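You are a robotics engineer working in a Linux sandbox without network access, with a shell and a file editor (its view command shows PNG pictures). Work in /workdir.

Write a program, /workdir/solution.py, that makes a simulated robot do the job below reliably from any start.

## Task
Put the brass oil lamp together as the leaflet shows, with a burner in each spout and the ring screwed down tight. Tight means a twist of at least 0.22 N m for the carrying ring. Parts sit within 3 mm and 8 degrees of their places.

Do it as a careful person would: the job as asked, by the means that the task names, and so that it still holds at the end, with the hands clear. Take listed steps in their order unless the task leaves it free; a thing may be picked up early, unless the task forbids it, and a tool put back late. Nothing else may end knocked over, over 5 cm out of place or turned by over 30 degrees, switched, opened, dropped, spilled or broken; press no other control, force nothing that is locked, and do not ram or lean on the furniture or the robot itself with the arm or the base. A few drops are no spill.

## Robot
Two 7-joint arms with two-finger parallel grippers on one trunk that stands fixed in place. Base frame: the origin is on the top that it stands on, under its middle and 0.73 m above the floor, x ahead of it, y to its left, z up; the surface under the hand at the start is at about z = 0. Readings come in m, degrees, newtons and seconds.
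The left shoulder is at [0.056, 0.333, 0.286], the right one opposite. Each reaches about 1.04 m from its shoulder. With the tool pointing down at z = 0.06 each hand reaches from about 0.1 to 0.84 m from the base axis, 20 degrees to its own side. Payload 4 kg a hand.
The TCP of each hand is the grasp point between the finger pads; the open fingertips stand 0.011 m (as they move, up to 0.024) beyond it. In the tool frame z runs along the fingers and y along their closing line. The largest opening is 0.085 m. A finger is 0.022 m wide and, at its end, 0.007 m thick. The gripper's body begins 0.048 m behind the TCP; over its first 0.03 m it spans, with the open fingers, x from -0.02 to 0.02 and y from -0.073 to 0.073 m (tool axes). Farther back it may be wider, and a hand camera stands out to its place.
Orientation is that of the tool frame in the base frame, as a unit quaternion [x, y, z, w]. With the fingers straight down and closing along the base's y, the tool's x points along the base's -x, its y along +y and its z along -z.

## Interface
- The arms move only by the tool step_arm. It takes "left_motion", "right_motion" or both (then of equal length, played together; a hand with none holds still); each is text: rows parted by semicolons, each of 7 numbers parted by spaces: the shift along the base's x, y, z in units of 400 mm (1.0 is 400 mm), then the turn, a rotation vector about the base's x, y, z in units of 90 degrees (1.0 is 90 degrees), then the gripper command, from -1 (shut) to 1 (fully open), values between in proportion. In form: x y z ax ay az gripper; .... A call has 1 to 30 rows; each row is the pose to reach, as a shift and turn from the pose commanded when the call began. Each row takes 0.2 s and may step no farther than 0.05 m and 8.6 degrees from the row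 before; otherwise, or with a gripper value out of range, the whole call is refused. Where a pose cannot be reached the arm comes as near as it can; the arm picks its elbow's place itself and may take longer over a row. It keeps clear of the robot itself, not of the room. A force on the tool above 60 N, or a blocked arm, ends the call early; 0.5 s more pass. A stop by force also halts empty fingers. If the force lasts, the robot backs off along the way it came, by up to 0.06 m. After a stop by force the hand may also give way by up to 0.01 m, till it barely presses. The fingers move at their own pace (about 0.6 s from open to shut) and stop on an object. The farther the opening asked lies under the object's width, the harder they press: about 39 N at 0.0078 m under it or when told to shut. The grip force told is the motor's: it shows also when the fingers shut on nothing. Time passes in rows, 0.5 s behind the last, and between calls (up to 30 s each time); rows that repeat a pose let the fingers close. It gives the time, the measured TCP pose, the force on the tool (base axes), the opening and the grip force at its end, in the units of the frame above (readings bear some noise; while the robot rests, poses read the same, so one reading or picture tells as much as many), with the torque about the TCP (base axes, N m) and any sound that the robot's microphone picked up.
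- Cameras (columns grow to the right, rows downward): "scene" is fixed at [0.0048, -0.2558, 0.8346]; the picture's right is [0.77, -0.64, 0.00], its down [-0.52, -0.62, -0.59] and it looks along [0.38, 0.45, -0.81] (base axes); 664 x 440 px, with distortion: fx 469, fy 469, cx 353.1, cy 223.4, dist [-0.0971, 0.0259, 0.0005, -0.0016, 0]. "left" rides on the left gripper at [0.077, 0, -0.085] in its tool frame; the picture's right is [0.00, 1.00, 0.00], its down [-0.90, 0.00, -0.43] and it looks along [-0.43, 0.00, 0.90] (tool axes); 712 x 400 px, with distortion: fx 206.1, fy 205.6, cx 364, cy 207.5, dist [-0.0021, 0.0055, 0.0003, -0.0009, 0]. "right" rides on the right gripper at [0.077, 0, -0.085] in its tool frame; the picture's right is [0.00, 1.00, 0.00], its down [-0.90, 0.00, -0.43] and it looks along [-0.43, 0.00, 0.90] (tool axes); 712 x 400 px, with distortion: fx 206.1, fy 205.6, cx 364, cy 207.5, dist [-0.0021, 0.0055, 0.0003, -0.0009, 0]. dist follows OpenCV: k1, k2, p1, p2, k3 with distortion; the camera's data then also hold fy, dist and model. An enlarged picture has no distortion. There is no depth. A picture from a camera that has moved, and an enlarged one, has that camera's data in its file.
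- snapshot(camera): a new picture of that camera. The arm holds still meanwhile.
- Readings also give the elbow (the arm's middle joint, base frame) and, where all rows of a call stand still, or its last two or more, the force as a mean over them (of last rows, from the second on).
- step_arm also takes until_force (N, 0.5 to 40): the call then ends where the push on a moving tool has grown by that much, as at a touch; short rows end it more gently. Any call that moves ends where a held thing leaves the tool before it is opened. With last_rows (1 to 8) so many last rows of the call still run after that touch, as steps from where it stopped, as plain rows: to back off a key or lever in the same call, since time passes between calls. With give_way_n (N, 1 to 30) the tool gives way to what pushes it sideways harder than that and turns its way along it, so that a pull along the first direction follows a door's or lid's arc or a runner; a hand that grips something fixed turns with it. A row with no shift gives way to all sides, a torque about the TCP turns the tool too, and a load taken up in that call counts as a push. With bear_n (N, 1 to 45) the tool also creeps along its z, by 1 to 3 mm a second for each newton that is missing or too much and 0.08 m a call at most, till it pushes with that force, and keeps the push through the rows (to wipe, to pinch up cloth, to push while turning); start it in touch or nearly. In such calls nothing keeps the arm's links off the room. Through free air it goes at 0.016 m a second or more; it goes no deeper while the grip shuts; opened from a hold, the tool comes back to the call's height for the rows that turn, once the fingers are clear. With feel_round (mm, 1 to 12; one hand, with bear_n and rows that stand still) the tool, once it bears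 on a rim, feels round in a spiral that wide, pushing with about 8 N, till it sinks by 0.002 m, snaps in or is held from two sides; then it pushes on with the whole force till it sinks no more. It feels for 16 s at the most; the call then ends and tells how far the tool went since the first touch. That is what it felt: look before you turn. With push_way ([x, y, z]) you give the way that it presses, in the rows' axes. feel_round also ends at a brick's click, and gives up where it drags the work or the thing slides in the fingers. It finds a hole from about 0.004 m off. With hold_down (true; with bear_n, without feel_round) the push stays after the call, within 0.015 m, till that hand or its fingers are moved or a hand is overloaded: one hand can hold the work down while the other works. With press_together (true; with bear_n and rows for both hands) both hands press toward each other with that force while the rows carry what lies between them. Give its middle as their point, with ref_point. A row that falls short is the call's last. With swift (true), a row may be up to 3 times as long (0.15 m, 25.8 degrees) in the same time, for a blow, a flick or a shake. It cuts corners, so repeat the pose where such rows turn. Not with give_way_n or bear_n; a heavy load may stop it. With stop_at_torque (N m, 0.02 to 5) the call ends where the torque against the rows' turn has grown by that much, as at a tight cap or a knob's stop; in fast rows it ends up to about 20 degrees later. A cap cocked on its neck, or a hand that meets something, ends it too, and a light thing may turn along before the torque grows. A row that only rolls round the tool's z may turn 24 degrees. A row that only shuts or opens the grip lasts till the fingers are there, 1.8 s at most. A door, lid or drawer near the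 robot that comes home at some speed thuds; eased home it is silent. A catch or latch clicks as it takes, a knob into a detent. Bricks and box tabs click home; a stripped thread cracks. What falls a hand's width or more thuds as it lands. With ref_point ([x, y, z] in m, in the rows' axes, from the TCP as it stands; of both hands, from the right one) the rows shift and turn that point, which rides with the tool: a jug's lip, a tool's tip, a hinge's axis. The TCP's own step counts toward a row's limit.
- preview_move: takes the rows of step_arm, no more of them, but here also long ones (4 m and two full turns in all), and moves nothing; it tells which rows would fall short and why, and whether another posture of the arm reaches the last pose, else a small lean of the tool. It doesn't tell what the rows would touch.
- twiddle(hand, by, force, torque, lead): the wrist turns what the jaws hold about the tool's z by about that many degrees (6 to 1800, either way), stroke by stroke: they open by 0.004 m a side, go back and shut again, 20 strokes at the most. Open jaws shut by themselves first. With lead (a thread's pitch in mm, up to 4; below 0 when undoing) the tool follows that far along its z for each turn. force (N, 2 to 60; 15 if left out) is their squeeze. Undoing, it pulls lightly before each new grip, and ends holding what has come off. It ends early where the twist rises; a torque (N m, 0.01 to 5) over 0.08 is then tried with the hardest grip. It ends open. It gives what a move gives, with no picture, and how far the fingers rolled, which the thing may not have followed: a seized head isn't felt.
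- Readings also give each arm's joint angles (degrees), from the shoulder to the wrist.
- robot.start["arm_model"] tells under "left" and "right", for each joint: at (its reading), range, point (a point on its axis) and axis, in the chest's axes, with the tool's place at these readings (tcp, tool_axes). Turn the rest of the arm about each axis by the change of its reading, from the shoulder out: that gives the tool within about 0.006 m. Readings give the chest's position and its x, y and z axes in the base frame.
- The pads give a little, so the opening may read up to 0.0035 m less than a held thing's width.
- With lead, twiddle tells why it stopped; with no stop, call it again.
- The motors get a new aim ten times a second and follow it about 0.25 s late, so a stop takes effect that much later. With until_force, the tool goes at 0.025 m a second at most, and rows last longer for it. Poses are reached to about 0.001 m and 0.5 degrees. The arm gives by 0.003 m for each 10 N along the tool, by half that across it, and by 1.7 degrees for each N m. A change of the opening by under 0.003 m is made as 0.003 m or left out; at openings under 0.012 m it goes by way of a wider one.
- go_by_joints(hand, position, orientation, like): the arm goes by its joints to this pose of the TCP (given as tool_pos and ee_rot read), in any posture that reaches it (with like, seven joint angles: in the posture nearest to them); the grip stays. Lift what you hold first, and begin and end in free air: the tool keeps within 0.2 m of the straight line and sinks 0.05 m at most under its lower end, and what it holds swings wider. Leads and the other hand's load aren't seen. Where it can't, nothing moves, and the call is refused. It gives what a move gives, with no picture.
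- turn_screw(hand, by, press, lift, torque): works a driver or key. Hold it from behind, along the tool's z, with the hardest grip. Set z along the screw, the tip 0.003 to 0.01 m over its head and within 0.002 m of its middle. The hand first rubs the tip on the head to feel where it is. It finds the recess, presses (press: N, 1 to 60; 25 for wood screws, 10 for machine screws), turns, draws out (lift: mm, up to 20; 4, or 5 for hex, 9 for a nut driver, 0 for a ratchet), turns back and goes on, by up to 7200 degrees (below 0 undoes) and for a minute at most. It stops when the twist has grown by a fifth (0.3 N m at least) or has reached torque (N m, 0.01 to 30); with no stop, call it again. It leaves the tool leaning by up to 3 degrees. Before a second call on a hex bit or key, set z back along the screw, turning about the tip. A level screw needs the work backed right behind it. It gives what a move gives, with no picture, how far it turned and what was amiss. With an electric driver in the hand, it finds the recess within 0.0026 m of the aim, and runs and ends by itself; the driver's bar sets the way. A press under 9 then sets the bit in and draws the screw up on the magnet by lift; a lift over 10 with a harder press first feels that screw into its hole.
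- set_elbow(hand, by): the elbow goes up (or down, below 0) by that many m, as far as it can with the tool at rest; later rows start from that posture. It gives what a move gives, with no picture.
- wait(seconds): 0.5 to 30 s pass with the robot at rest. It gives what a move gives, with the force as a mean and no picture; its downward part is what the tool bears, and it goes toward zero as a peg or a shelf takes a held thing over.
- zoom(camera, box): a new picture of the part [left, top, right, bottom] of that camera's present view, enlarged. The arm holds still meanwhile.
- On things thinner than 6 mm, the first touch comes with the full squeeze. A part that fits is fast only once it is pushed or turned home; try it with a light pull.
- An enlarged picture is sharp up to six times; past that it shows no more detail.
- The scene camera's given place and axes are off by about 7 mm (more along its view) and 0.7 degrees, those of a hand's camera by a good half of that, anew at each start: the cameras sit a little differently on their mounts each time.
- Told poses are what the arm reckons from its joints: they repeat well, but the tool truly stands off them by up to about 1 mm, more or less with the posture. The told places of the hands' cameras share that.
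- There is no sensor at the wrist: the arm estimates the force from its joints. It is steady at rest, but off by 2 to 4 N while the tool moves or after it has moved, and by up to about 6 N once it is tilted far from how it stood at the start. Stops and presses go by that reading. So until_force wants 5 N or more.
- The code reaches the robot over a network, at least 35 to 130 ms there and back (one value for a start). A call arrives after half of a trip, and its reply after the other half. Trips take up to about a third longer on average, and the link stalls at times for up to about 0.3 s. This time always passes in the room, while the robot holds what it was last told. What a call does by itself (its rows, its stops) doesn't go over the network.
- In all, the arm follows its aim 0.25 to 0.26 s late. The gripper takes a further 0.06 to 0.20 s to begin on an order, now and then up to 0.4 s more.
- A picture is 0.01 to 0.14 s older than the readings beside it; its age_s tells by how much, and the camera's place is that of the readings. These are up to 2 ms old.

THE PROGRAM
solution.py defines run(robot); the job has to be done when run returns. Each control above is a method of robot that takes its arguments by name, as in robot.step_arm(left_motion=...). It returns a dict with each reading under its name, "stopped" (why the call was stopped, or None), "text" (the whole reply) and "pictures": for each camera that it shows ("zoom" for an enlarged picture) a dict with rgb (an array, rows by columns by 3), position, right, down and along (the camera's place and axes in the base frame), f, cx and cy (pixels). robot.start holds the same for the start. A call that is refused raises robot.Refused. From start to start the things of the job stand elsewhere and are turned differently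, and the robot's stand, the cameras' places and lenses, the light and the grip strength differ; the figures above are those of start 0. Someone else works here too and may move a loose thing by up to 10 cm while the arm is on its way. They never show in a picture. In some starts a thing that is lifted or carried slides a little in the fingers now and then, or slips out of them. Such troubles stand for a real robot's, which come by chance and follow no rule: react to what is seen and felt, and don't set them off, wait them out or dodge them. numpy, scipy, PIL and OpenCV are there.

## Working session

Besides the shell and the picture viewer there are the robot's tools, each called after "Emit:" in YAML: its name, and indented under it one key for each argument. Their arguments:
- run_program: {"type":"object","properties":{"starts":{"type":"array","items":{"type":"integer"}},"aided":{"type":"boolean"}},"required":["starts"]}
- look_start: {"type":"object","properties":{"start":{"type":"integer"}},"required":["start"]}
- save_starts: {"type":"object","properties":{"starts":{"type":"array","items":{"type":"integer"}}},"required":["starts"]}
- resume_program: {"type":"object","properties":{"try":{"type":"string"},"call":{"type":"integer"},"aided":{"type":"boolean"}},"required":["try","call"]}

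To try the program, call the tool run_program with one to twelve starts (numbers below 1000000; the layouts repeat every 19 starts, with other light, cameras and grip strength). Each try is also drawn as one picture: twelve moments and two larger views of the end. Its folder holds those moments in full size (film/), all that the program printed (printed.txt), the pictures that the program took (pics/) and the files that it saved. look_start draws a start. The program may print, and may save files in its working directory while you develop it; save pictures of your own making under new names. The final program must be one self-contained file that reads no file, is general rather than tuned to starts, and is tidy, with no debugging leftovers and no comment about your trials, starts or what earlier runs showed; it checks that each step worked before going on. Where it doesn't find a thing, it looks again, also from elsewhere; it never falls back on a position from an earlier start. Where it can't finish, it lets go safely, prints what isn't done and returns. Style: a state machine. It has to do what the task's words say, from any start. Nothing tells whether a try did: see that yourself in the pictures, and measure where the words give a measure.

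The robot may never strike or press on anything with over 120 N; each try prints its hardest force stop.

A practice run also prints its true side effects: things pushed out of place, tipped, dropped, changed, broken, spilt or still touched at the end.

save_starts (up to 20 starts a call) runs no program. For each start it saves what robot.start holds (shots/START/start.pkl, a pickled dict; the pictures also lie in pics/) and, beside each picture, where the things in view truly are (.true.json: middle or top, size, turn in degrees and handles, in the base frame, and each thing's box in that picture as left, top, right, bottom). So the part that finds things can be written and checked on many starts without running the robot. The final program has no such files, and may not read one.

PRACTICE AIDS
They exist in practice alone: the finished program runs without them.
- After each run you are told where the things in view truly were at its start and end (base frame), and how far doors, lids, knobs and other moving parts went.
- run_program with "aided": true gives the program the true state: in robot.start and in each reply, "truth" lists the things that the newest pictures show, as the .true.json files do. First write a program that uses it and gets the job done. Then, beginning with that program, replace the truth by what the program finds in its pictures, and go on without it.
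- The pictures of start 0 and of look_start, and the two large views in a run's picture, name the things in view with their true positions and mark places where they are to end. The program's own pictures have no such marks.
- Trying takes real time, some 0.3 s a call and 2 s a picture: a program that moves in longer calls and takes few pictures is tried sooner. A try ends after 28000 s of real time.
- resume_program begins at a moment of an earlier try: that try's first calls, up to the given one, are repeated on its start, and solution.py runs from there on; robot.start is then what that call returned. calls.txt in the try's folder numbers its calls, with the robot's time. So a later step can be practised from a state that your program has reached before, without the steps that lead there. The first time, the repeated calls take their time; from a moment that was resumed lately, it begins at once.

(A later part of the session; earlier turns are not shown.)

```bash
cd /workdir; cat src/m3_vision.py
```

```text
# ---------------------------------------------------------------- pictures

def ramp(values, low, high):
    return np.clip((values - low) / (high - low), 0, 1)


def hues(rgb):
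    """Red against green, and green against blue, as logarithms."""
    r, g, b = np.moveaxis(np.log(cv2.GaussianBlur(rgb.astype(np.float32), (0, 0), 0.8) + 6), -1, 0)
    return r - g, g - b


def table_hue(rgb):
    """The table is the greenest thing in sight: its hue tells the camera's colour cast."""
    red, yellow = hues(rgb)
    green = red < np.percentile(red, 12) + 0.04
    return float(np.median(red[green])), float(np.median(yellow[green]))


def stuff_masks(rgb, cast):
    """How much each pixel looks like brass, wood and paper, 0 to 1."""
    red, yellow = (hue - table for hue, table in zip(hues(rgb), cast))
    gold = yellow - 0.55 * red
    glint = ramp(rgb[..., 0], 225, 248) * ramp(yellow, 0.0, 0.08) * ramp(red, 0.05, 0.1)
    return dict(brass=np.maximum(ramp(gold, 0.2, 0.42) * ramp(red, 0.02, 0.1), glint),
                wood=ramp(red, 0.25, 0.35), paper=ramp(gold, -0.04, -0.1))


class View:
    """An enlarged picture with the pose of its camera.  doubt: how far that pose may be off, against other views."""

    def __init__(self, picture, mount, cast, doubt=0.2 * MM):
        self.rgb = picture["rgb"].astype(np.float32)
        self.masks = stuff_masks(self.rgb, cast)
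        self.f, self.centre = picture["f"], np.array([picture["cx"], picture["cy"]])
        self.size = np.array(self.rgb.shape[1::-1])
        axes = np.array([picture[k] for k in ("right", "down", "along")]).T
        self.told = pose(picture["position"], Rotation.from_matrix(axes).as_matrix())
        self.doubt = doubt
        self.blockers = []
        self.remount(mount)

    def remount(self, mount):
        self.mount, self.camera = mount, self.told @ mount

    @property
    def eye(self):
        return self.camera[:3, 3]

    def project(self, points):
        local = (points - self.eye) @ self.camera[:3, :3]
        return self.centre + self.f * local[..., :2] / np.maximum(local[..., 2:], 1e-3)

    def rays(self, pixels):
        flat = (np.asarray(pixels, float) - self.centre) / self.f
        return np.insert(flat, 2, 1, axis=-1) @ self.camera[:3, :3].T

    def shows(self, pixels, border=0):
        return ((pixels >= border) & (pixels <= self.size - 1 - border)).all(-1)

    def scale(self, point):
        """Pixels per m at that point."""
        return self.f / max((point - self.eye) @ self.camera[:3, 2], 1e-3)


def visible_edges(view, body, others=(), creases=True, spacing=4.0):
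    """The body's edges as the view shows them: points, pixels, outward normals, is-outline."""
    points, tangents, first, second = np.moveaxis(body.model.edges, 1, 0)
    eye = carry(inverse(body.pose), view.eye)
    sight = eye - points
    front1, front2 = np.einsum("ij,ij->i", first, sight) > 0, np.einsum("ij,ij->i", second, sight) > 0
    outline = front1 != front2
    sharp = front1 & front2 & (np.einsum("ij,ij->i", first, second) < 0.3) & creases
    keep = np.flatnonzero(outline | sharp)
    world = carry(body.pose, points[keep])
    pixels = view.project(world)
    inside = view.shows(pixels, 3)
    keep, world, pixels = keep[inside], world[inside], pixels[inside]
    if len(keep):
        free = ~body.model.hides(points[keep], eye)
        keep, world, pixels = keep[free], world[free], pixels[free]
        few = thinned(pixels, spacing)
        for other in [*others, *view.blockers]:
            few = few[~other.hides(world[few], view.eye)]
        keep, world, pixels = keep[few], world[few], pixels[few]
    axes = body.pose[:3, :3].T
    along = view.project(world + tangents[keep] @ axes * 1e-4) - pixels
    normals = unit(along[:, ::-1] * [1, -1])
    outward = view.project(world + (first[keep] + second[keep]) @ axes * 1e-4) - pixels
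    normals *= np.where(np.einsum("ij,ij->i", normals, outward) < 0, -1, 1)[:, None]
    return world, pixels, normals, outline[keep], keep


@dataclass
class Matches:
    """For each edge point: how its pixel moves with the body, and the edges that the picture offers."""
    slopes: np.ndarray
    offsets: np.ndarray
    scores: np.ndarray
    outline: np.ndarray
    scale: float


def match_edges(view, body, reach, others=()):
    """Searches along the normals of the predicted edges, reach m to either side."""
    scale = view.scale(body.middle)
    creases = reach * scale < 12 or reach < 1.5 * MM
    world, pixels, normals, outline, keep = visible_edges(view, body, others, creases)
    if len(world) < 4:
        return Matches(np.zeros((0, 6)), np.zeros((0, 4)), np.zeros((0, 4)), np.zeros(0, bool), scale)
    span = int(np.clip(reach * scale, 3, 90)) + 4
    steps = np.arange(-span, span + 0.25, 0.5)
    lines = pixels[:, None] + steps[:, None] * normals[:, None]
    aside = (normals[:, ::-1] * [1, -1])[:, None]

    def sample(image):
        return np.mean([cv2.remap(image, (lines + k * aside).astype(np.float32), None, cv2.INTER_LINEAR,
                                  borderMode=cv2.BORDER_REPLICATE) for k in (-1.2, 0, 1.2)], axis=0)

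    colour, stuff = sample(view.rgb), sample(view.masks[body.model.stuff])
    change = np.linalg.norm(ndimage.gaussian_filter1d(colour, 1.6, axis=1, order=1), axis=2)
    level = ndimage.uniform_filter1d(colour.mean(2), 9, axis=1) + 30
    peak = np.zeros(change.shape, bool)
    peak[:, 8:-8] = ((change >= np.roll(change, 1, 1)) & (change > np.roll(change, -1, 1)))[:, 8:-8]
    stuff = ndimage.uniform_filter1d(stuff, 5, axis=1)
    inner, outer = np.roll(stuff, 5, 1), np.roll(stuff, -5, 1)
    kind = 0.25 * np.maximum(inner, outer) * creases + outline[:, None] * np.maximum(inner - outer, 0)
    score = ramp(change / level, 0.004, 0.03) * kind * peak * view.shows(lines, 2)
    best = np.argsort(-score, axis=1)[:, :4]
    before, at, after = (np.take_along_axis(change, np.clip(best + k, 0, len(steps) - 1), 1) for k in (-1, 0, 1))
    offsets = steps[best] + 0.25 * (after - before) / np.maximum(2 * at - before - after, 1e-6)
    local = (world - view.eye) @ view.camera[:3, :3]
    pull = np.c_[normals, -np.einsum("ij,ij->i", normals, local[:, :2]) / local[:, 2]] * view.f / local[:, 2:]
    pull = pull @ view.camera[:3, :3].T @ body.pose[:3, :3]
    slopes = np.c_[pull, np.cross(carry(inverse(body.pose), world), pull)]
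    out = Matches(slopes, offsets, np.take_along_axis(score, best, 1), outline, scale)
    out.keep = keep
    return out


def solve_matches(matches, slopes, reach, stiffness, pull):
    """Step that brings the predicted edges onto the pictured ones, against a spring."""
    offsets, scores = (np.concatenate([getattr(m, k) for m in matches]) for k in ("offsets", "scores"))
    scale = np.concatenate([np.full(len(m.scores), m.scale) for m in matches])
    slopes = np.concatenate(slopes)
    step = np.zeros(len(pull))
    for width in np.geomspace(reach, reach / 4, 7):
        width = np.maximum(width * scale, 1.0)[:, None]
        misses = offsets - (slopes @ step)[:, None]
        likely = scores * np.exp(-0.5 * (misses / width) ** 2)
        weights = likely * likely.max(1, keepdims=True) / (likely.sum(1, keepdims=True) + 1e-6) / (4 + width ** 2)
        information = (slopes * weights.sum(1)[:, None]).T @ slopes + stiffness
        step = np.linalg.solve(information, slopes.T @ (weights * offsets).sum(1) + pull)
    return step


def agreement(matches):
    """Share of the predicted outline that has a pictured edge right on it."""
    hits = [((np.abs(m.offsets) < max(1.5, 0.3 * MM * m.scale)) & (m.scores > 0.05)).any(1)[m.outline] for m in matches]
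    hits = np.concatenate(hits)
    return hits.mean() if len(hits) >= 12 else 0.0


def leeway(shifts, turns):
    """How far a fit may stray: along three axes (mm) and about them (degrees)."""
    return np.r_[np.multiply(shifts, np.ones(3)) * MM, np.radians(turns) * np.ones(3)]


LOOSE, FIXED = leeway(15, 20), leeway(0.001, 0.0001)
ON_TABLE = leeway((20, 20, 1), (0.01, 0.01, 10))
FAIR, SURE = 0.6, 0.82


def fit_pose(views, body, reach, slack=None, others=(), frame=None, sway=None):
    """Moves the body onto its edges in the views, straying by about slack in the frame.  Also gives the agreement.

    With sway, the views come from one camera, whose mount may be off by about so much and is corrected too.
    """
    slack = (ON_TABLE if body.model.stands else LOOSE) if slack is None else slack
    frame = pose(body.middle) if frame is None else frame
    doubts = np.repeat([view.doubt for view in views], 2)
    stiffness = np.diag(np.r_[slack, FIXED if sway is None else sway, doubts] ** -2.0)
    home, change, offsets = inverse(frame) @ body.pose, np.eye(4), np.zeros((len(views), 2))

    def matched(reach):
        return [match_edges(view, Body(body.model, shifted(frame @ change @ home, view.camera[:3, :2] @ offset)),
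                            reach, others) for view, offset in zip(views, offsets)]

    for now in np.geomspace(reach, 0.5 * MM, 3 + int(np.log2(reach / MM + 1) * 1.5)):
        matches, slopes, back = matched(now), [], inverse(frame @ change @ home)
        for k, (view, match) in enumerate(zip(views, matches)):
            by_camera = match.slopes @ adjoint(back @ view.camera)
            own = np.zeros((len(by_camera), len(views), 2))
            own[:, k] = by_camera[:, :2]
            slopes.append(np.c_[match.slopes @ adjoint(back @ frame), -by_camera, own.reshape(-1, offsets.size)])
        strayed = np.r_[step_of(change), step_of(views[0].mount) * (sway is not None), offsets.ravel()]
        step = solve_matches(matches, slopes, now, stiffness, -stiffness @ strayed)
        change, offsets = twist(step[:6]) @ change, offsets + step[12:].reshape(-1, 2)
        for view in views if sway is not None else ():
            view.remount(view.mount @ twist(step[6:12]))
    return Body(body.model, frame @ change @ home), agreement(matched(0.5 * MM))


def best_fit(views, guesses, reach, slack=None, others=(), frame=None, enough=SURE):
    """Tries the guesses in turn until one fits well."""
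    fits = []
    for guess in guesses:
        fits.append(fit_pose(views, guess, reach, slack, others, frame))
        if fits[-1][1] > enough:
            break
    return max(fits, key=lambda fit: fit[1])


def is_missing(view, body, others):
    """Whether the view plainly shows something else where this brass body should be."""
    points = carry(body.pose, body.model.sparse)
    points = points[::1 + len(points) // 150]
    shown = view.shows(view.project(points), 4)
    for other in [*others, *view.blockers]:
        shown[shown] = ~other.hides(points[shown], view.eye)
    if shown.mean() < 0.4:
        return False
    brass = cv2.dilate(view.masks["brass"], np.ones((5, 5), np.uint8))
    columns, rows = view.project(points[shown]).round().astype(int).T
    return (brass[rows, columns] > 0.4).mean() < 0.6


# ---------------------------------------------------------------- finding things

TABLE_AREA = np.array([[0.02, -0.62], [0.78, 0.62]])


def silhouette(view, bodies):
    mask = np.zeros(view.size[::-1], np.uint8)
    for body in bodies:
        for piece in (piece for solid in body.model.solids for piece in solid.pieces()):
            pixels = view.project(carry(body.pose, piece)).clip(-2e4, 2e4)
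            cv2.fillConvexPoly(mask, cv2.convexHull(np.round(pixels).astype(np.int32)), 1)
    return mask


class Evidence:
    """For each view, how far every pixel lies from stuff that the known bodies do not account for."""

    def __init__(self, views, stuff, known):
        self.views, self.gaps = views, []
        for view in views:
            carried = [blocker for blocker in view.blockers if isinstance(blocker, Body)]
            covered = cv2.dilate(silhouette(view, [*known, *carried]), np.ones((7, 7), np.uint8)) > 0
            seen = view.masks[stuff] > 0.4
            gaps = cv2.distanceTransform((~seen | covered).astype(np.uint8), cv2.DIST_L2, 3) * view.eye[2] / view.f
            gaps[covered & seen] = gaps[[0, -1]] = gaps[:, [0, -1]] = -1
            self.gaps.append(gaps.astype(np.float32))

    def at(self, points, tolerance):
        """How well the views bear out stuff at these points, 0 to 1.  It takes two views to be sure."""
        total = count = 0
        for view, gaps in zip(self.views, self.gaps):
            pixels = (view.project(points) + 0.5).clip(0, view.size - 1).astype(np.int32)
            gap = gaps[pixels[..., 1], pixels[..., 0]]
            total, count = total + (gap >= 0) / (1 + np.square(gap / tolerance)), count + (gap >= 0)
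        return (total + 0.3 * np.maximum(2 - count, 0)) / np.maximum(count, 2)

    def seeds(self, model, count, area, rng):
        """Random resting poses that put some point of the model where the stuff is seen: axes and places."""
        tilts = rng.uniform(0, 180, count) * (rng.random(count) < (0 if model.stands else 0.8))
        spins = rng.uniform(0, 360, (2, count))
        axes = Rotation.from_euler("ZYZ", np.c_[spins[0], tilts, spins[1]], degrees=True).as_matrix()
        points = rng.permutation(model.sparse)[:64] @ np.swapaxes(axes, 1, 2)
        anchors = points[np.arange(count), rng.integers(64, size=count)]
        lifts = 0 if model.stands else rng.choice([0, 0.008, 0.016], count) - points[..., 2].min(1)
        heights, spots = anchors[:, 2] + lifts, np.full((count, 3), -1.0)
        for k, (view, gaps) in enumerate(zip(self.views, self.gaps)):
            rays = view.rays(np.argwhere(gaps == 0)[:, ::-1])
            rays = rays[within(view.eye - view.eye[2] * rays / rays[:, 2:], area + [[-0.05], [0.05]])]
            if len(rays):
                own = slice(k, None, len(self.views))
                rays = rng.choice(rays, len(spots[own]))
                spots[own] = view.eye + rays * ((heights[own] - view.eye[2]) / rays[:, 2])[:, None]
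        good = within(spots - anchors, area) & (self.at(spots, 4 * MM) > 0.7)
        return axes[good], (spots - anchors)[good]


def within(points, area):
    return ((points[..., :2] > area[0]) & (points[..., :2] < area[1])).all(-1)


def varied_best(scores, kinds, penalty):
    """Order of falling score, where each further one of a kind counts for less."""
    order = np.argsort(-scores)
    kinds = np.unique(kinds[order], axis=0, return_inverse=True)[1].ravel()
    by_kind = np.argsort(kinds, kind="stable")
    ranks = np.empty(len(order))
    ranks[by_kind] = np.arange(len(order)) - np.searchsorted(kinds[by_kind], kinds[by_kind])
    return order[np.argsort(penalty * np.log1p(ranks) - scores[order])]


def likely_poses(evidence, model, area, rng):
    """Poses that lie best within the evidence, by random search."""
    axes, places = evidence.seeds(model, 30000, area, rng)
    if not len(axes):
        return []
    samples = rng.permutation(model.sparse)[:100]
    free = np.array([1, 1, 0, 0, 0, 1]) if model.stands else np.ones(6)

    def scored(axes, places, count, tolerance):
        points = samples[:count] @ np.swapaxes(axes, -1, -2) + places[..., None, :]
        scores = evidence.at(points, tolerance).mean(-1)
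        if model.beside is not None:
            scores -= 0.5 * evidence.at(model.beside @ np.swapaxes(axes, -1, -2) + places[..., None, :], 2 * MM).mean(-1)
        return scores + 20 * np.minimum(points[..., 2].min(-1) + 3 * MM, 0)

    scores = scored(axes, places, 24, 0.15 * model.radius)
    for keep, spread in zip(np.geomspace(500, 50, 12).astype(int), np.geomspace(0.15, 0.03, 12)):
        kinds = np.c_[(places + axes @ model.middle)[:, :2] / 0.05, axes[:, :, 2] * 1.2].round()
        order = varied_best(scores, kinds, 0.04)[:keep]
        axes, places = axes[order], places[order]
        steps = rng.normal(size=(len(axes), 10, 6)) * free * spread * np.repeat([0.7 * model.radius, 1.3], 3)
        steps[:, 0] = 0
        turned = Rotation.from_rotvec(steps[..., 3:].reshape(-1, 3)).as_matrix().reshape(-1, 10, 3, 3) @ axes[:, None]
        moved = places[:, None] + steps[..., :3] + (axes[:, None] - turned) @ model.middle
        scores = scored(turned, moved, 40 if keep > 150 else 100, max(spread * model.radius, 1.5 * MM))
        best = np.arange(len(axes)), scores.argmax(1)
        axes, places, scores = turned[best], moved[best], scores[best]
    return [Body(model, pose(places[k], axes[k])) for k in np.argsort(-scores)]


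def misfit(body, other):
    """How far, at most, the one body's surface lies from the other's."""
    return other.distance(carry(body.pose, body.model.sparse)).max()


def around(body, reach):
    return body.middle[:2] + [[-reach], [reach]]


def best_match(model, evidence, known, rng, area):
    fits, tried = [(None, 0)], []
    for guess in likely_poses(evidence, model, area, rng):
        if len(fits) > 10 or fits[-1][1] > SURE:
            break
        if all(misfit(guess, other) > 0.12 * model.radius for other in tried):
            body, agrees = fit_pose(evidence.views, guess, 0.02 * model.radius ** 0.5, others=known)
            cover = evidence.at(carry(body.pose, model.sparse), 2 * MM).mean()
            if DEBUG: print('   ', model.name, body.middle * 1e3, '%.0f' % tilt_of(body.pose), '%.2f %.2f' % (agrees, cover))
            tried += [guess, body]
            fits.append((body, agrees * ramp(cover, 0.3, 0.45)))
    return max(fits, key=lambda fit: fit[1])


def find(model, views, known, rng, area=TABLE_AREA):
    """The best match for one more thing of this model in the views, or None."""
    evidence = Evidence(views, model.stuff, known)
    fits = [best_match(model, evidence, known, rng, area)]
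    if 0 < fits[0][1] < SURE:
        fits.append(best_match(model, evidence, known, rng, around(fits[0][0], 0.5 * model.radius + 0.015)))
    body, agrees = max(fits, key=lambda fit: fit[1])
    return body if agrees > 0.5 else None


DEBUG = False
```

```bash
cd /workdir; cat src/m4_arms.py
```

```text
# ---------------------------------------------------------------- the robot's reach and shape

UPPER_ARM, FOREARM, WRIST = 0.4208, 0.3143, 0.3095
SHOULDERS = {"left": np.array([0.06, 0.333, 0.286]), "right": np.array([0.06, -0.333, 0.286])}
JOINT_SIGNS = {"left": np.array([-1, 1, 1, 1, 1, 1, 1]), "right": np.array([1, 1, -1, 1, -1, 1, -1])}
JOINT_LIMITS = np.array([175, 126, 175, 145, 175, 117, 175])
SWIVELS = np.arange(-50, 51, 10) + 0.01
FLANGE = np.diag([-1.0, -1.0, 1.0])
LENS = pose((0.077, 0, -0.085), [[0, -0.9018, -0.4321], [1, 0, 0], [0, -0.4321, 0.9018]])
PICTURE_SIZE, PICTURE_CENTRE, PICTURE_FOCUS = np.array([712, 400]), np.array([364, 207]), 206
WIDEST = 0.085
HIGH = 0.42
SETTLE = 3
FELL_SHORT = "out of reach"


class Trouble(Exception):
    """A step did not work out; the job has to look again and try anew."""


class Dropped(Trouble):
    """The hand has lost what it held."""


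def pointing(heading, lean=0.0, roll=0.0):
    """Tool that points down, leaning towards the heading; with no roll its camera trails behind."""
    return turn("z", heading) @ turn("y", 180 - lean) @ turn("z", roll)


def tool_at(hand, joints):
    angles = np.radians(joints) * JOINT_SIGNS[hand]
    upper = Rotation.from_euler("ZYZ", angles[:, :3])
    lower = upper * Rotation.from_euler("Y", angles[:, 3:4])
    axes = (lower * Rotation.from_euler("ZYZ", angles[:, 4:])).as_matrix()
    tools = np.tile(np.eye(4), (len(joints), 1, 1))
    tools[:, :3, :3] = axes @ FLANGE
    tools[:, :3, 3] = SHOULDERS[hand] + UPPER_ARM * upper.apply(UP) + FOREARM * lower.apply(UP) + WRIST * axes[:, :, 2]
    return tools


def ball_joint(axes, flip):
    return (np.arctan2(axes[..., 1, 2] * flip, axes[..., 0, 2] * flip), np.arccos(np.clip(axes[..., 2, 2], -1, 1)) * flip,
            np.arctan2(axes[..., 2, 1] * flip, -axes[..., 2, 0] * flip))


def postures(hand, tools):
    """Joint angles for each tool pose, over elbow swivels and both wrist flips, and how awkward each is."""
    span = (tools[:, :3, 3] - WRIST * tools[:, :3, 2] - SHOULDERS[hand])[:, None]
    length = np.linalg.norm(span, axis=-1, keepdims=True)
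    way = span / length
    raised = unit(UP - way[..., 2:] * way)
    ahead = np.clip((UPPER_ARM ** 2 - FOREARM ** 2 + length ** 2) / (2 * length), 0, UPPER_ARM - 1e-6)
    swivel = np.radians(SWIVELS)[:, None]
    elbow = ahead * way + np.sqrt(UPPER_ARM ** 2 - ahead ** 2) * (np.cos(swivel) * raised + np.sin(swivel) * np.cross(way, raised))
    hinge = unit(np.cross(elbow, span))
    upper, lower = (np.stack([np.cross(hinge, z), hinge, z], -1) for z in (unit(elbow), unit(span - elbow)))
    shoulder = ball_joint(upper, np.where(upper[..., 2, 0] <= 0, 1, -1))
    bend = np.arccos(np.clip((upper[..., 2] * lower[..., 2]).sum(-1), -1, 1))
    wrist = np.swapaxes(lower, -1, -2) @ tools[:, None, :3, :3] @ FLANGE
    joints = np.concatenate([np.stack([*shoulder, bend, *ball_joint(wrist, flip)], -1) for flip in (1, -1)], 1)
    joints = np.degrees(joints) * JOINT_SIGNS[hand]
    spare = np.minimum((JOINT_LIMITS - np.abs(joints)).min(-1), joints[..., 3] - 12)
    strain = np.tile(SWIVELS / 40, 2) ** 2 + 4 * ramp(spare, 25, 5) ** 2 + ramp(np.abs(joints[..., 5]), 25, 0)
    return joints, np.where(spare > 4, strain, np.inf)


def strain_along(hand, tools):
    """Awkwardness of holding one kind of posture through the poses along the last axis of tools."""
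    joints, strain = postures(hand, tools.reshape(-1, 4, 4))
    joints, strain = joints.reshape(*tools.shape[:-2], -1, 7), strain.reshape(*tools.shape[:-2], -1)
    wraps = (np.abs(np.diff(joints[..., 4:], axis=-3)) > 120).any(-1).any(-2)
    return np.where(wraps, np.inf, strain.max(-2))


def filled(x, y, z, radius):
    """Balls (middle and radius) that fill a box."""
    lines = [np.linspace(low + radius, high - radius, int(np.ceil((high - low) / radius / 1.8 - 0.12)))
             if high - low > 2 * radius else [(low + high) / 2] for low, high in (x, y, z)]
    return np.stack(np.meshgrid(*lines, radius), -1).reshape(-1, 4)


def strung(start, end, half, radius):
    """Balls that fill a link of the gripper between two points (y, z), half wide along x."""
    count = int(np.linalg.norm(np.subtract(end, start)) / radius / 1.2) + 2
    return np.concatenate([filled((-half, half), (y, y), (z, z), radius) for y, z in np.linspace(start, end, count)])


def fingertip(width):
    """How far the fingers reach beyond the TCP at this opening."""
    return np.sqrt(0.057 ** 2 - (width / 2 - 0.0052) ** 2) - 0.0321


@cache
def gripper_balls(width):
    half, tip = width / 2 / MM, fingertip(width) / MM
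    pivot, knuckle = np.array([half + 8, tip - 44]), np.array([57 + half / 8, -64 - half * 0.56])
    finger = np.concatenate([
        filled((-11, 11), (half, half + 6.5), (tip - 37, tip), 3.25),
        [(x, half + y, tip - 1, 1) for x in (-10, -5, 0, 5, 10) for y in (1, 5.5)],
        filled((-11, 11), (half + 6.5, half + 13.5), (tip - 39, tip - 7), 3.5),
        strung((13, -76), pivot, 20, 7), strung(pivot, pivot + (17, -5), 14, 7), strung(pivot + (17, -5), knuckle, 14, 8)])
    body = [filled((-20, 20), (-24, 24), (-80, -48), 8), filled((-30, 30), (-50, 50), (-104, -74), 13),
            filled((-56, -30), (-17, 17), (-122, -82), 12), filled((68, 98), (-15, 15), (-116, -84), 12),
            filled((30, 80), (-13, 13), (-134, -102), 13), filled((25, 80), (-47, 47), (-180, -136), 17),
            filled((0, 0), (0, 0), (-200, -80), 41), filled((0, 0), (0, 0), (-365, -130), 52)]
    return np.concatenate([finger, finger * (1, -1, 1, 1), *body]) * MM


def balls_of(body):
    """The body's surface as balls of no size, in the frame that its pose is given in."""
    return np.insert(carry(body.pose, body.model.sparse), 3, 0, axis=1)


def clearance(tools, balls, bodies, far=0.03):
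    """For each tool pose, how far the balls stay from the table and the bodies (up to far)."""
    points = balls[:, :3] @ np.swapaxes(tools[:, :3, :3], 1, 2) + tools[:, None, :3, 3]
    radii = np.broadcast_to(balls[:, 3], points.shape[:2])
    gaps = np.minimum(points[..., 2] - radii, far)
    box = np.array([points.min((0, 1)), points.max((0, 1))]) + np.array([[-1], [1]]) * (far + balls[:, 3].max())
    for body in bodies:
        if np.linalg.norm(body.middle - body.middle.clip(*box)) > body.model.radius:
            continue
        near = np.nonzero(np.square(points - body.middle).sum(-1) < np.square(body.model.radius + far + radii))
        if len(near[0]):
            gaps[near] = np.minimum(gaps[near], body.distance(points[near]) - radii[near])
    return gaps.min(1)


def line(start, goal, step, degrees=8.0):
    """Poses on the straight way to the goal, without the start."""
    length, angle = apart(start, goal)
    shares = np.linspace(0, 1, int(max(length / step, angle / degrees)) + 2)[1:, None]
    whole = Rotation.from_matrix(goal[:3, :3] @ start[:3, :3].T).as_rotvec()
    tools = np.tile(start, (len(shares), 1, 1))
    tools[:, :3, :3] = Rotation.from_rotvec(shares * whole).as_matrix() @ start[:3, :3]
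    tools[:, :3, 3] += shares * (goal - start)[:3, 3]
    return tools


def paced(tools, step, degrees):
    """Picks from closely spaced poses as few as the limits for one row allow."""
    rows, last = [], tools[0]
    for before, tool in zip(tools, tools[1:]):
        length, angle = apart(last, tool)
        if length > step or angle > degrees:
            rows.append(before)
            last = before
    return rows + [tools[-1]]


def sweep(hand, joints, goal_joints):
    """Closely spaced tool poses while all joints turn evenly."""
    count = int(np.abs(goal_joints - joints).sum() / 1.5) + 2
    return tool_at(hand, np.linspace(joints, goal_joints, count))


def find_route(hand, joints, start, goal, wanted, balls, bodies, shunned):
    """Rows up and across, and rows down to the goal, as low as is safe.

    wanted: the strain of each posture at the goal.  shunned: room that may be entered from above only.
    """
    ends = clearance(np.array([start, goal]), balls, bodies, 6 * MM) - 1.5 * MM
    top = max(start[2, 3], goal[2, 3])
    for level in (None, *(top + np.arange(0, 0.37, 0.04))):
        first, last = (end if level is None else pose((*end[:2, 3], level), end[:3, :3]) for end in (start, goal))
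        rise, fall = line(start, first, 8 * MM), line(last, goal, 8 * MM)
        if clearance(np.array([first, last]), balls, shunned).min() < 0:
            continue
        if any(clearance(leg, balls, bodies).min() < least for leg, least in zip((rise, fall), ends)):
            continue
        (leaving, arriving), _ = postures(hand, np.array([first, last]))
        leave = np.abs(leaving - joints)[:, 3:].sum(1) / 40 + np.minimum(strain_along(hand, rise[-1:]), 30)
        arrive = np.maximum(wanted, strain_along(hand, np.array([last, goal])))
        arrive = arrive + np.abs(arriving - leaving[leave.argmin()]).max(1) / 100
        if not np.isfinite(arrive.min()) or (level is not None and leave.min() > 30):
            continue
        across = sweep(hand, leaving[leave.argmin()], arriving[arrive.argmin()])
        away = np.min([np.linalg.norm(across[::3, :3, 3] - end[:3, 3], axis=1) for end in (first, last)], axis=0)
        if ((clearance(across[::3], balls, bodies) > np.minimum(ends.min() + 0.3 * away, 0.025)).all()
                and clearance(across[::3], balls, shunned).min() > -0.01):
            return (paced(np.concatenate([[start], rise, across]), 0.047, 8.2),
                    list(line(last, goal, 0.04)) if last[2, 3] > goal[2, 3] + 0.02 else [])
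    return None


class Hand:
    """The gripper and what it holds, as they block the view of the hand's own camera."""

    def __init__(self, tool, width):
        balls = gripper_balls(width)
        balls = balls[balls[:, 2] > -0.07]
        self.middles, self.radii = carry(tool, balls[:, :3]), balls[:, 3] + 1.3 * MM

    def hides(self, points, eye):
        sight, middles = points - eye, self.middles - eye
        length = np.linalg.norm(sight, axis=1, keepdims=True)
        along = sight / length @ middles.T
        return ((np.square(middles).sum(1) - along ** 2 < self.radii ** 2) & (along < length + self.radii)).any(1)


class Arm:
    """One arm with its gripper and camera."""

    def __init__(self, cell, hand):
        self.cell, self.hand = cell, hand
        self.side = 1 if hand == "left" else -1
        self.opening = WIDEST
        self.held, self.held_width = None, 0.0
        self.mount, self.cast, self.calibrated = np.eye(4), None, False

    def reading(self, name):
        return np.array(self.cell.readings[f"{self.hand}_{name}"])

    @property
    def tool(self):
        return pose(self.reading("tool_pos"), Rotation.from_quat(self.reading("ee_rot")).as_matrix())

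    @property
    def width(self):
        return float(self.reading("width"))

    @property
    def load(self):
        """The held part where it is now."""
        return Body(self.held.model, self.tool @ self.held.pose)

    def balls(self):
        own = gripper_balls(self.width)
        return own if self.held is None else np.concatenate([own, balls_of(self.held)])

    def follow(self, tools, **guards):
        """Plays the poses as rows; tells why they ended early, if they did."""
        grip = 2 * self.opening / WIDEST - 1
        for first in range(0, len(tools), 30):
            start, part = self.tool, tools[first:first + 30]
            rows = [[*(tool - start)[:3, 3] / 0.4,
                     *Rotation.from_matrix(tool[:3, :3] @ start[:3, :3].T).as_rotvec(degrees=True) / 90, grip]
                    for tool in part]
            text = "; ".join(" ".join(f"{value:.5f}" for value in row) for row in rows)
            stopped = self.cell.call("step_arm", **{f"{self.hand}_motion": text}, **guards)["stopped"]
            if stopped: log("   stopped:", stopped, self.tool[:3, 3] * 1e3, self.reading("contact_force"), self.width)
            if self.held is not None and not self.still_holds():
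                self.held = None
                raise Dropped(f"a part slipped out of the {self.hand} hand")
            if stopped or not self.is_at(part[-1]):
                return stopped or FELL_SHORT
        return None

    def still_holds(self):
        return self.width > 0.4 * self.held_width

    def is_at(self, goal):
        length, angle = apart(self.tool, goal)
        return length < 4 * MM and angle < 2.5

    def slide(self, goal, step=0.02, **guards):
        return self.follow(line(self.tool, goal, step), **guards)

    def move(self, goal, step=0.02):
        """Goes straight through free air and comes to rest."""
        stopped = self.follow([*line(self.tool, goal, step), *[goal] * SETTLE])
        if stopped:
            raise Trouble(f"the {self.hand} arm did not arrive: {stopped}")

    def home_in(self, goal):
        """Like move, to a fraction of a millimetre."""
        for _ in range(4):
            self.move(goal, 0.01)
            length, angle = apart(self.tool, goal)
            log("   home", "%.2f mm %.2f deg" % (length * 1e3, angle))
            if length < 0.35 * MM and angle < 0.25:
                break

    def set_opening(self, opening):
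        self.opening = float(np.clip(opening, 0, WIDEST))
        self.follow([self.tool] * 2)

    def rise(self, level=HIGH):
        if self.tool[2, 3] < level - 0.01:
            self.slide(pose((*self.tool[:2, 3], level), self.tool[:3, :3]), 0.045)

    def jump(self, goal):
        """Goes by the joints, high above everything, into the easiest posture for the goal."""
        joints, strain = postures(self.hand, goal[None])
        try:
            self.cell.call("go_by_joints", hand=self.hand, position=goal[:3, 3].tolist(), like=joints[0, strain.argmin()].tolist(),
                           orientation=Rotation.from_matrix(goal[:3, :3]).as_quat().tolist())
        except self.cell.robot.Refused as refusal:
            log("jump refused", refusal)

    def unwind(self):
        """Brings a twisted shoulder back to its usual posture."""
        self.rise()
        if self.tool[2, 3] > HIGH - 0.03:
            self.jump(shifted(pointing(180), (*np.clip(self.tool[:2, 3], (0.38, -0.6), (0.5, 0.6)), HIGH)))

    def travel(self, goal, wanted=None):
        """Goes to the goal by a free route and looks before it goes down.  wanted: the strain of each posture there."""
        wanted = strain_along(self.hand, goal[None]) if wanted is None else wanted
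        for again in (False, True):
            if again or (self.held is None and np.abs(self.reading("joint angles")[[0, 2]]).max() > 125):
                self.unwind()
            route = find_route(self.hand, self.reading("joint angles"), self.tool, goal, wanted, self.balls(),
                               self.cell.obstacles(), self.cell.round_the_lamp())
            if route is None:
                raise Trouble(f"no free route for the {self.hand} arm")
            across, down = route
            stopped = self.follow(across + ([] if down else [goal] * SETTLE))
            if down and not stopped:
                self.cell.check_surroundings(self._view(self._zoom([0, 0, *PICTURE_SIZE]), 2 * MM), goal[:3, 3])
                stopped = self.follow(down + [goal] * SETTLE)
            log("  travel", self.hand, len(across), len(down), self.reading("joint angles"), stopped)
            if stopped != FELL_SHORT:
                break
        if stopped:
            raise Trouble(f"the {self.hand} arm did not arrive: {stopped}")

    def travel_to_any(self, goals, costs=0.0, suits=lambda goal: True):
        """Goes to the easiest of these poses that is free and suits."""
        goals, tool = np.array(goals), self.tool
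        costs = costs + strain_along(self.hand, goals[:, None]).min(1) + np.linalg.norm(goals - tool, axis=(1, 2))
        balls, obstacles = self.balls(), self.cell.obstacles()
        for k in np.argsort(costs)[:np.isfinite(costs).sum()]:
            if clearance(goals[k][None], balls, obstacles)[0] > 0.02 and suits(goals[k]):
                return self.travel(goals[k])
        raise Trouble(f"no free pose for the {self.hand} arm")

    def _zoom(self, box):
        return self.cell.call("zoom", camera=self.hand, box=[int(side) for side in box])["pictures"]["zoom"]

    def _view(self, picture, doubt):
        record(self, picture)
        self.cast = self.cast or table_hue(picture["rgb"])
        view = View(picture, self.mount, self.cast, doubt)
        view.blockers = [Hand(self.tool, self.width)] + ([self.load] if self.held else [])
        return view

    def look(self, point, radius, doubt=0.2 * MM):
        """Enlarged picture of what lies within the radius of the point."""
        local = carry(inverse(self.tool @ LENS @ self.mount), point)
        depth = max(local[2], 0.02)
        half = np.clip(PICTURE_FOCUS * radius * np.linalg.norm(local) / depth ** 2, 30, 198) * np.array([1.78, 1])
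        middle = np.clip(PICTURE_CENTRE + PICTURE_FOCUS * local[:2] / depth, half, PICTURE_SIZE - half)
        return self._view(self._zoom([*middle - half, *middle + half]), doubt)

    def panorama(self):
        """What the camera sees ahead of the fingers, enlarged nearly three times."""
        tiles = [self._zoom((left, top, left + 242, top + 136)) for left in (125, 361) for top in (0, 130)]
        whole = dict(tiles[0], rgb=np.zeros((776, 1400, 3), np.uint8))
        for tile in tiles:
            ratio = whole["f"] / tile["f"]
            warp = np.array([[ratio, 0, whole["cx"] - ratio * tile["cx"]], [0, ratio, whole["cy"] - ratio * tile["cy"]]])
            cv2.warpAffine(tile["rgb"], warp, (1400, 776), whole["rgb"], cv2.INTER_LINEAR, cv2.BORDER_TRANSPARENT)
        return self._view(whole, 1.2 * MM)

    def look_anew(self, body, earlier=()):
        """Close view of the body, from another direction than the earlier views."""
        distance = 0.16 + 1.3 * body.model.radius
        sights = unit(np.array([(side, -0.3, 1) for side in (-0.42, 0, 0.42)]))
        goals = np.array([pose(body.middle) @ pointing(heading, lean, roll) @ pose(-carry(LENS, sight * distance))
                          for heading in range(0, 360, 30) for lean, roll in ((0, 0), (25, 0), (25, 180)) for sight in sights])
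        ways = unit((goals @ LENS)[:, :3, 3] - body.middle)
        costs = sum(7 * ramp(ways @ unit(view.eye - body.middle), 0.75, 0.99) for view in earlier)
        others, points = self.cell.obstacles(body), carry(body.pose, body.model.sparse[::8])

        def clear(goal):
            return np.any([other.hides(points, (goal @ LENS)[:3, 3]) for other in others], axis=0).mean() < 0.3

        self.travel_to_any(goals, costs, clear)
        return self.look(body.middle, body.model.radius + 0.012, 0.4 * MM)
```

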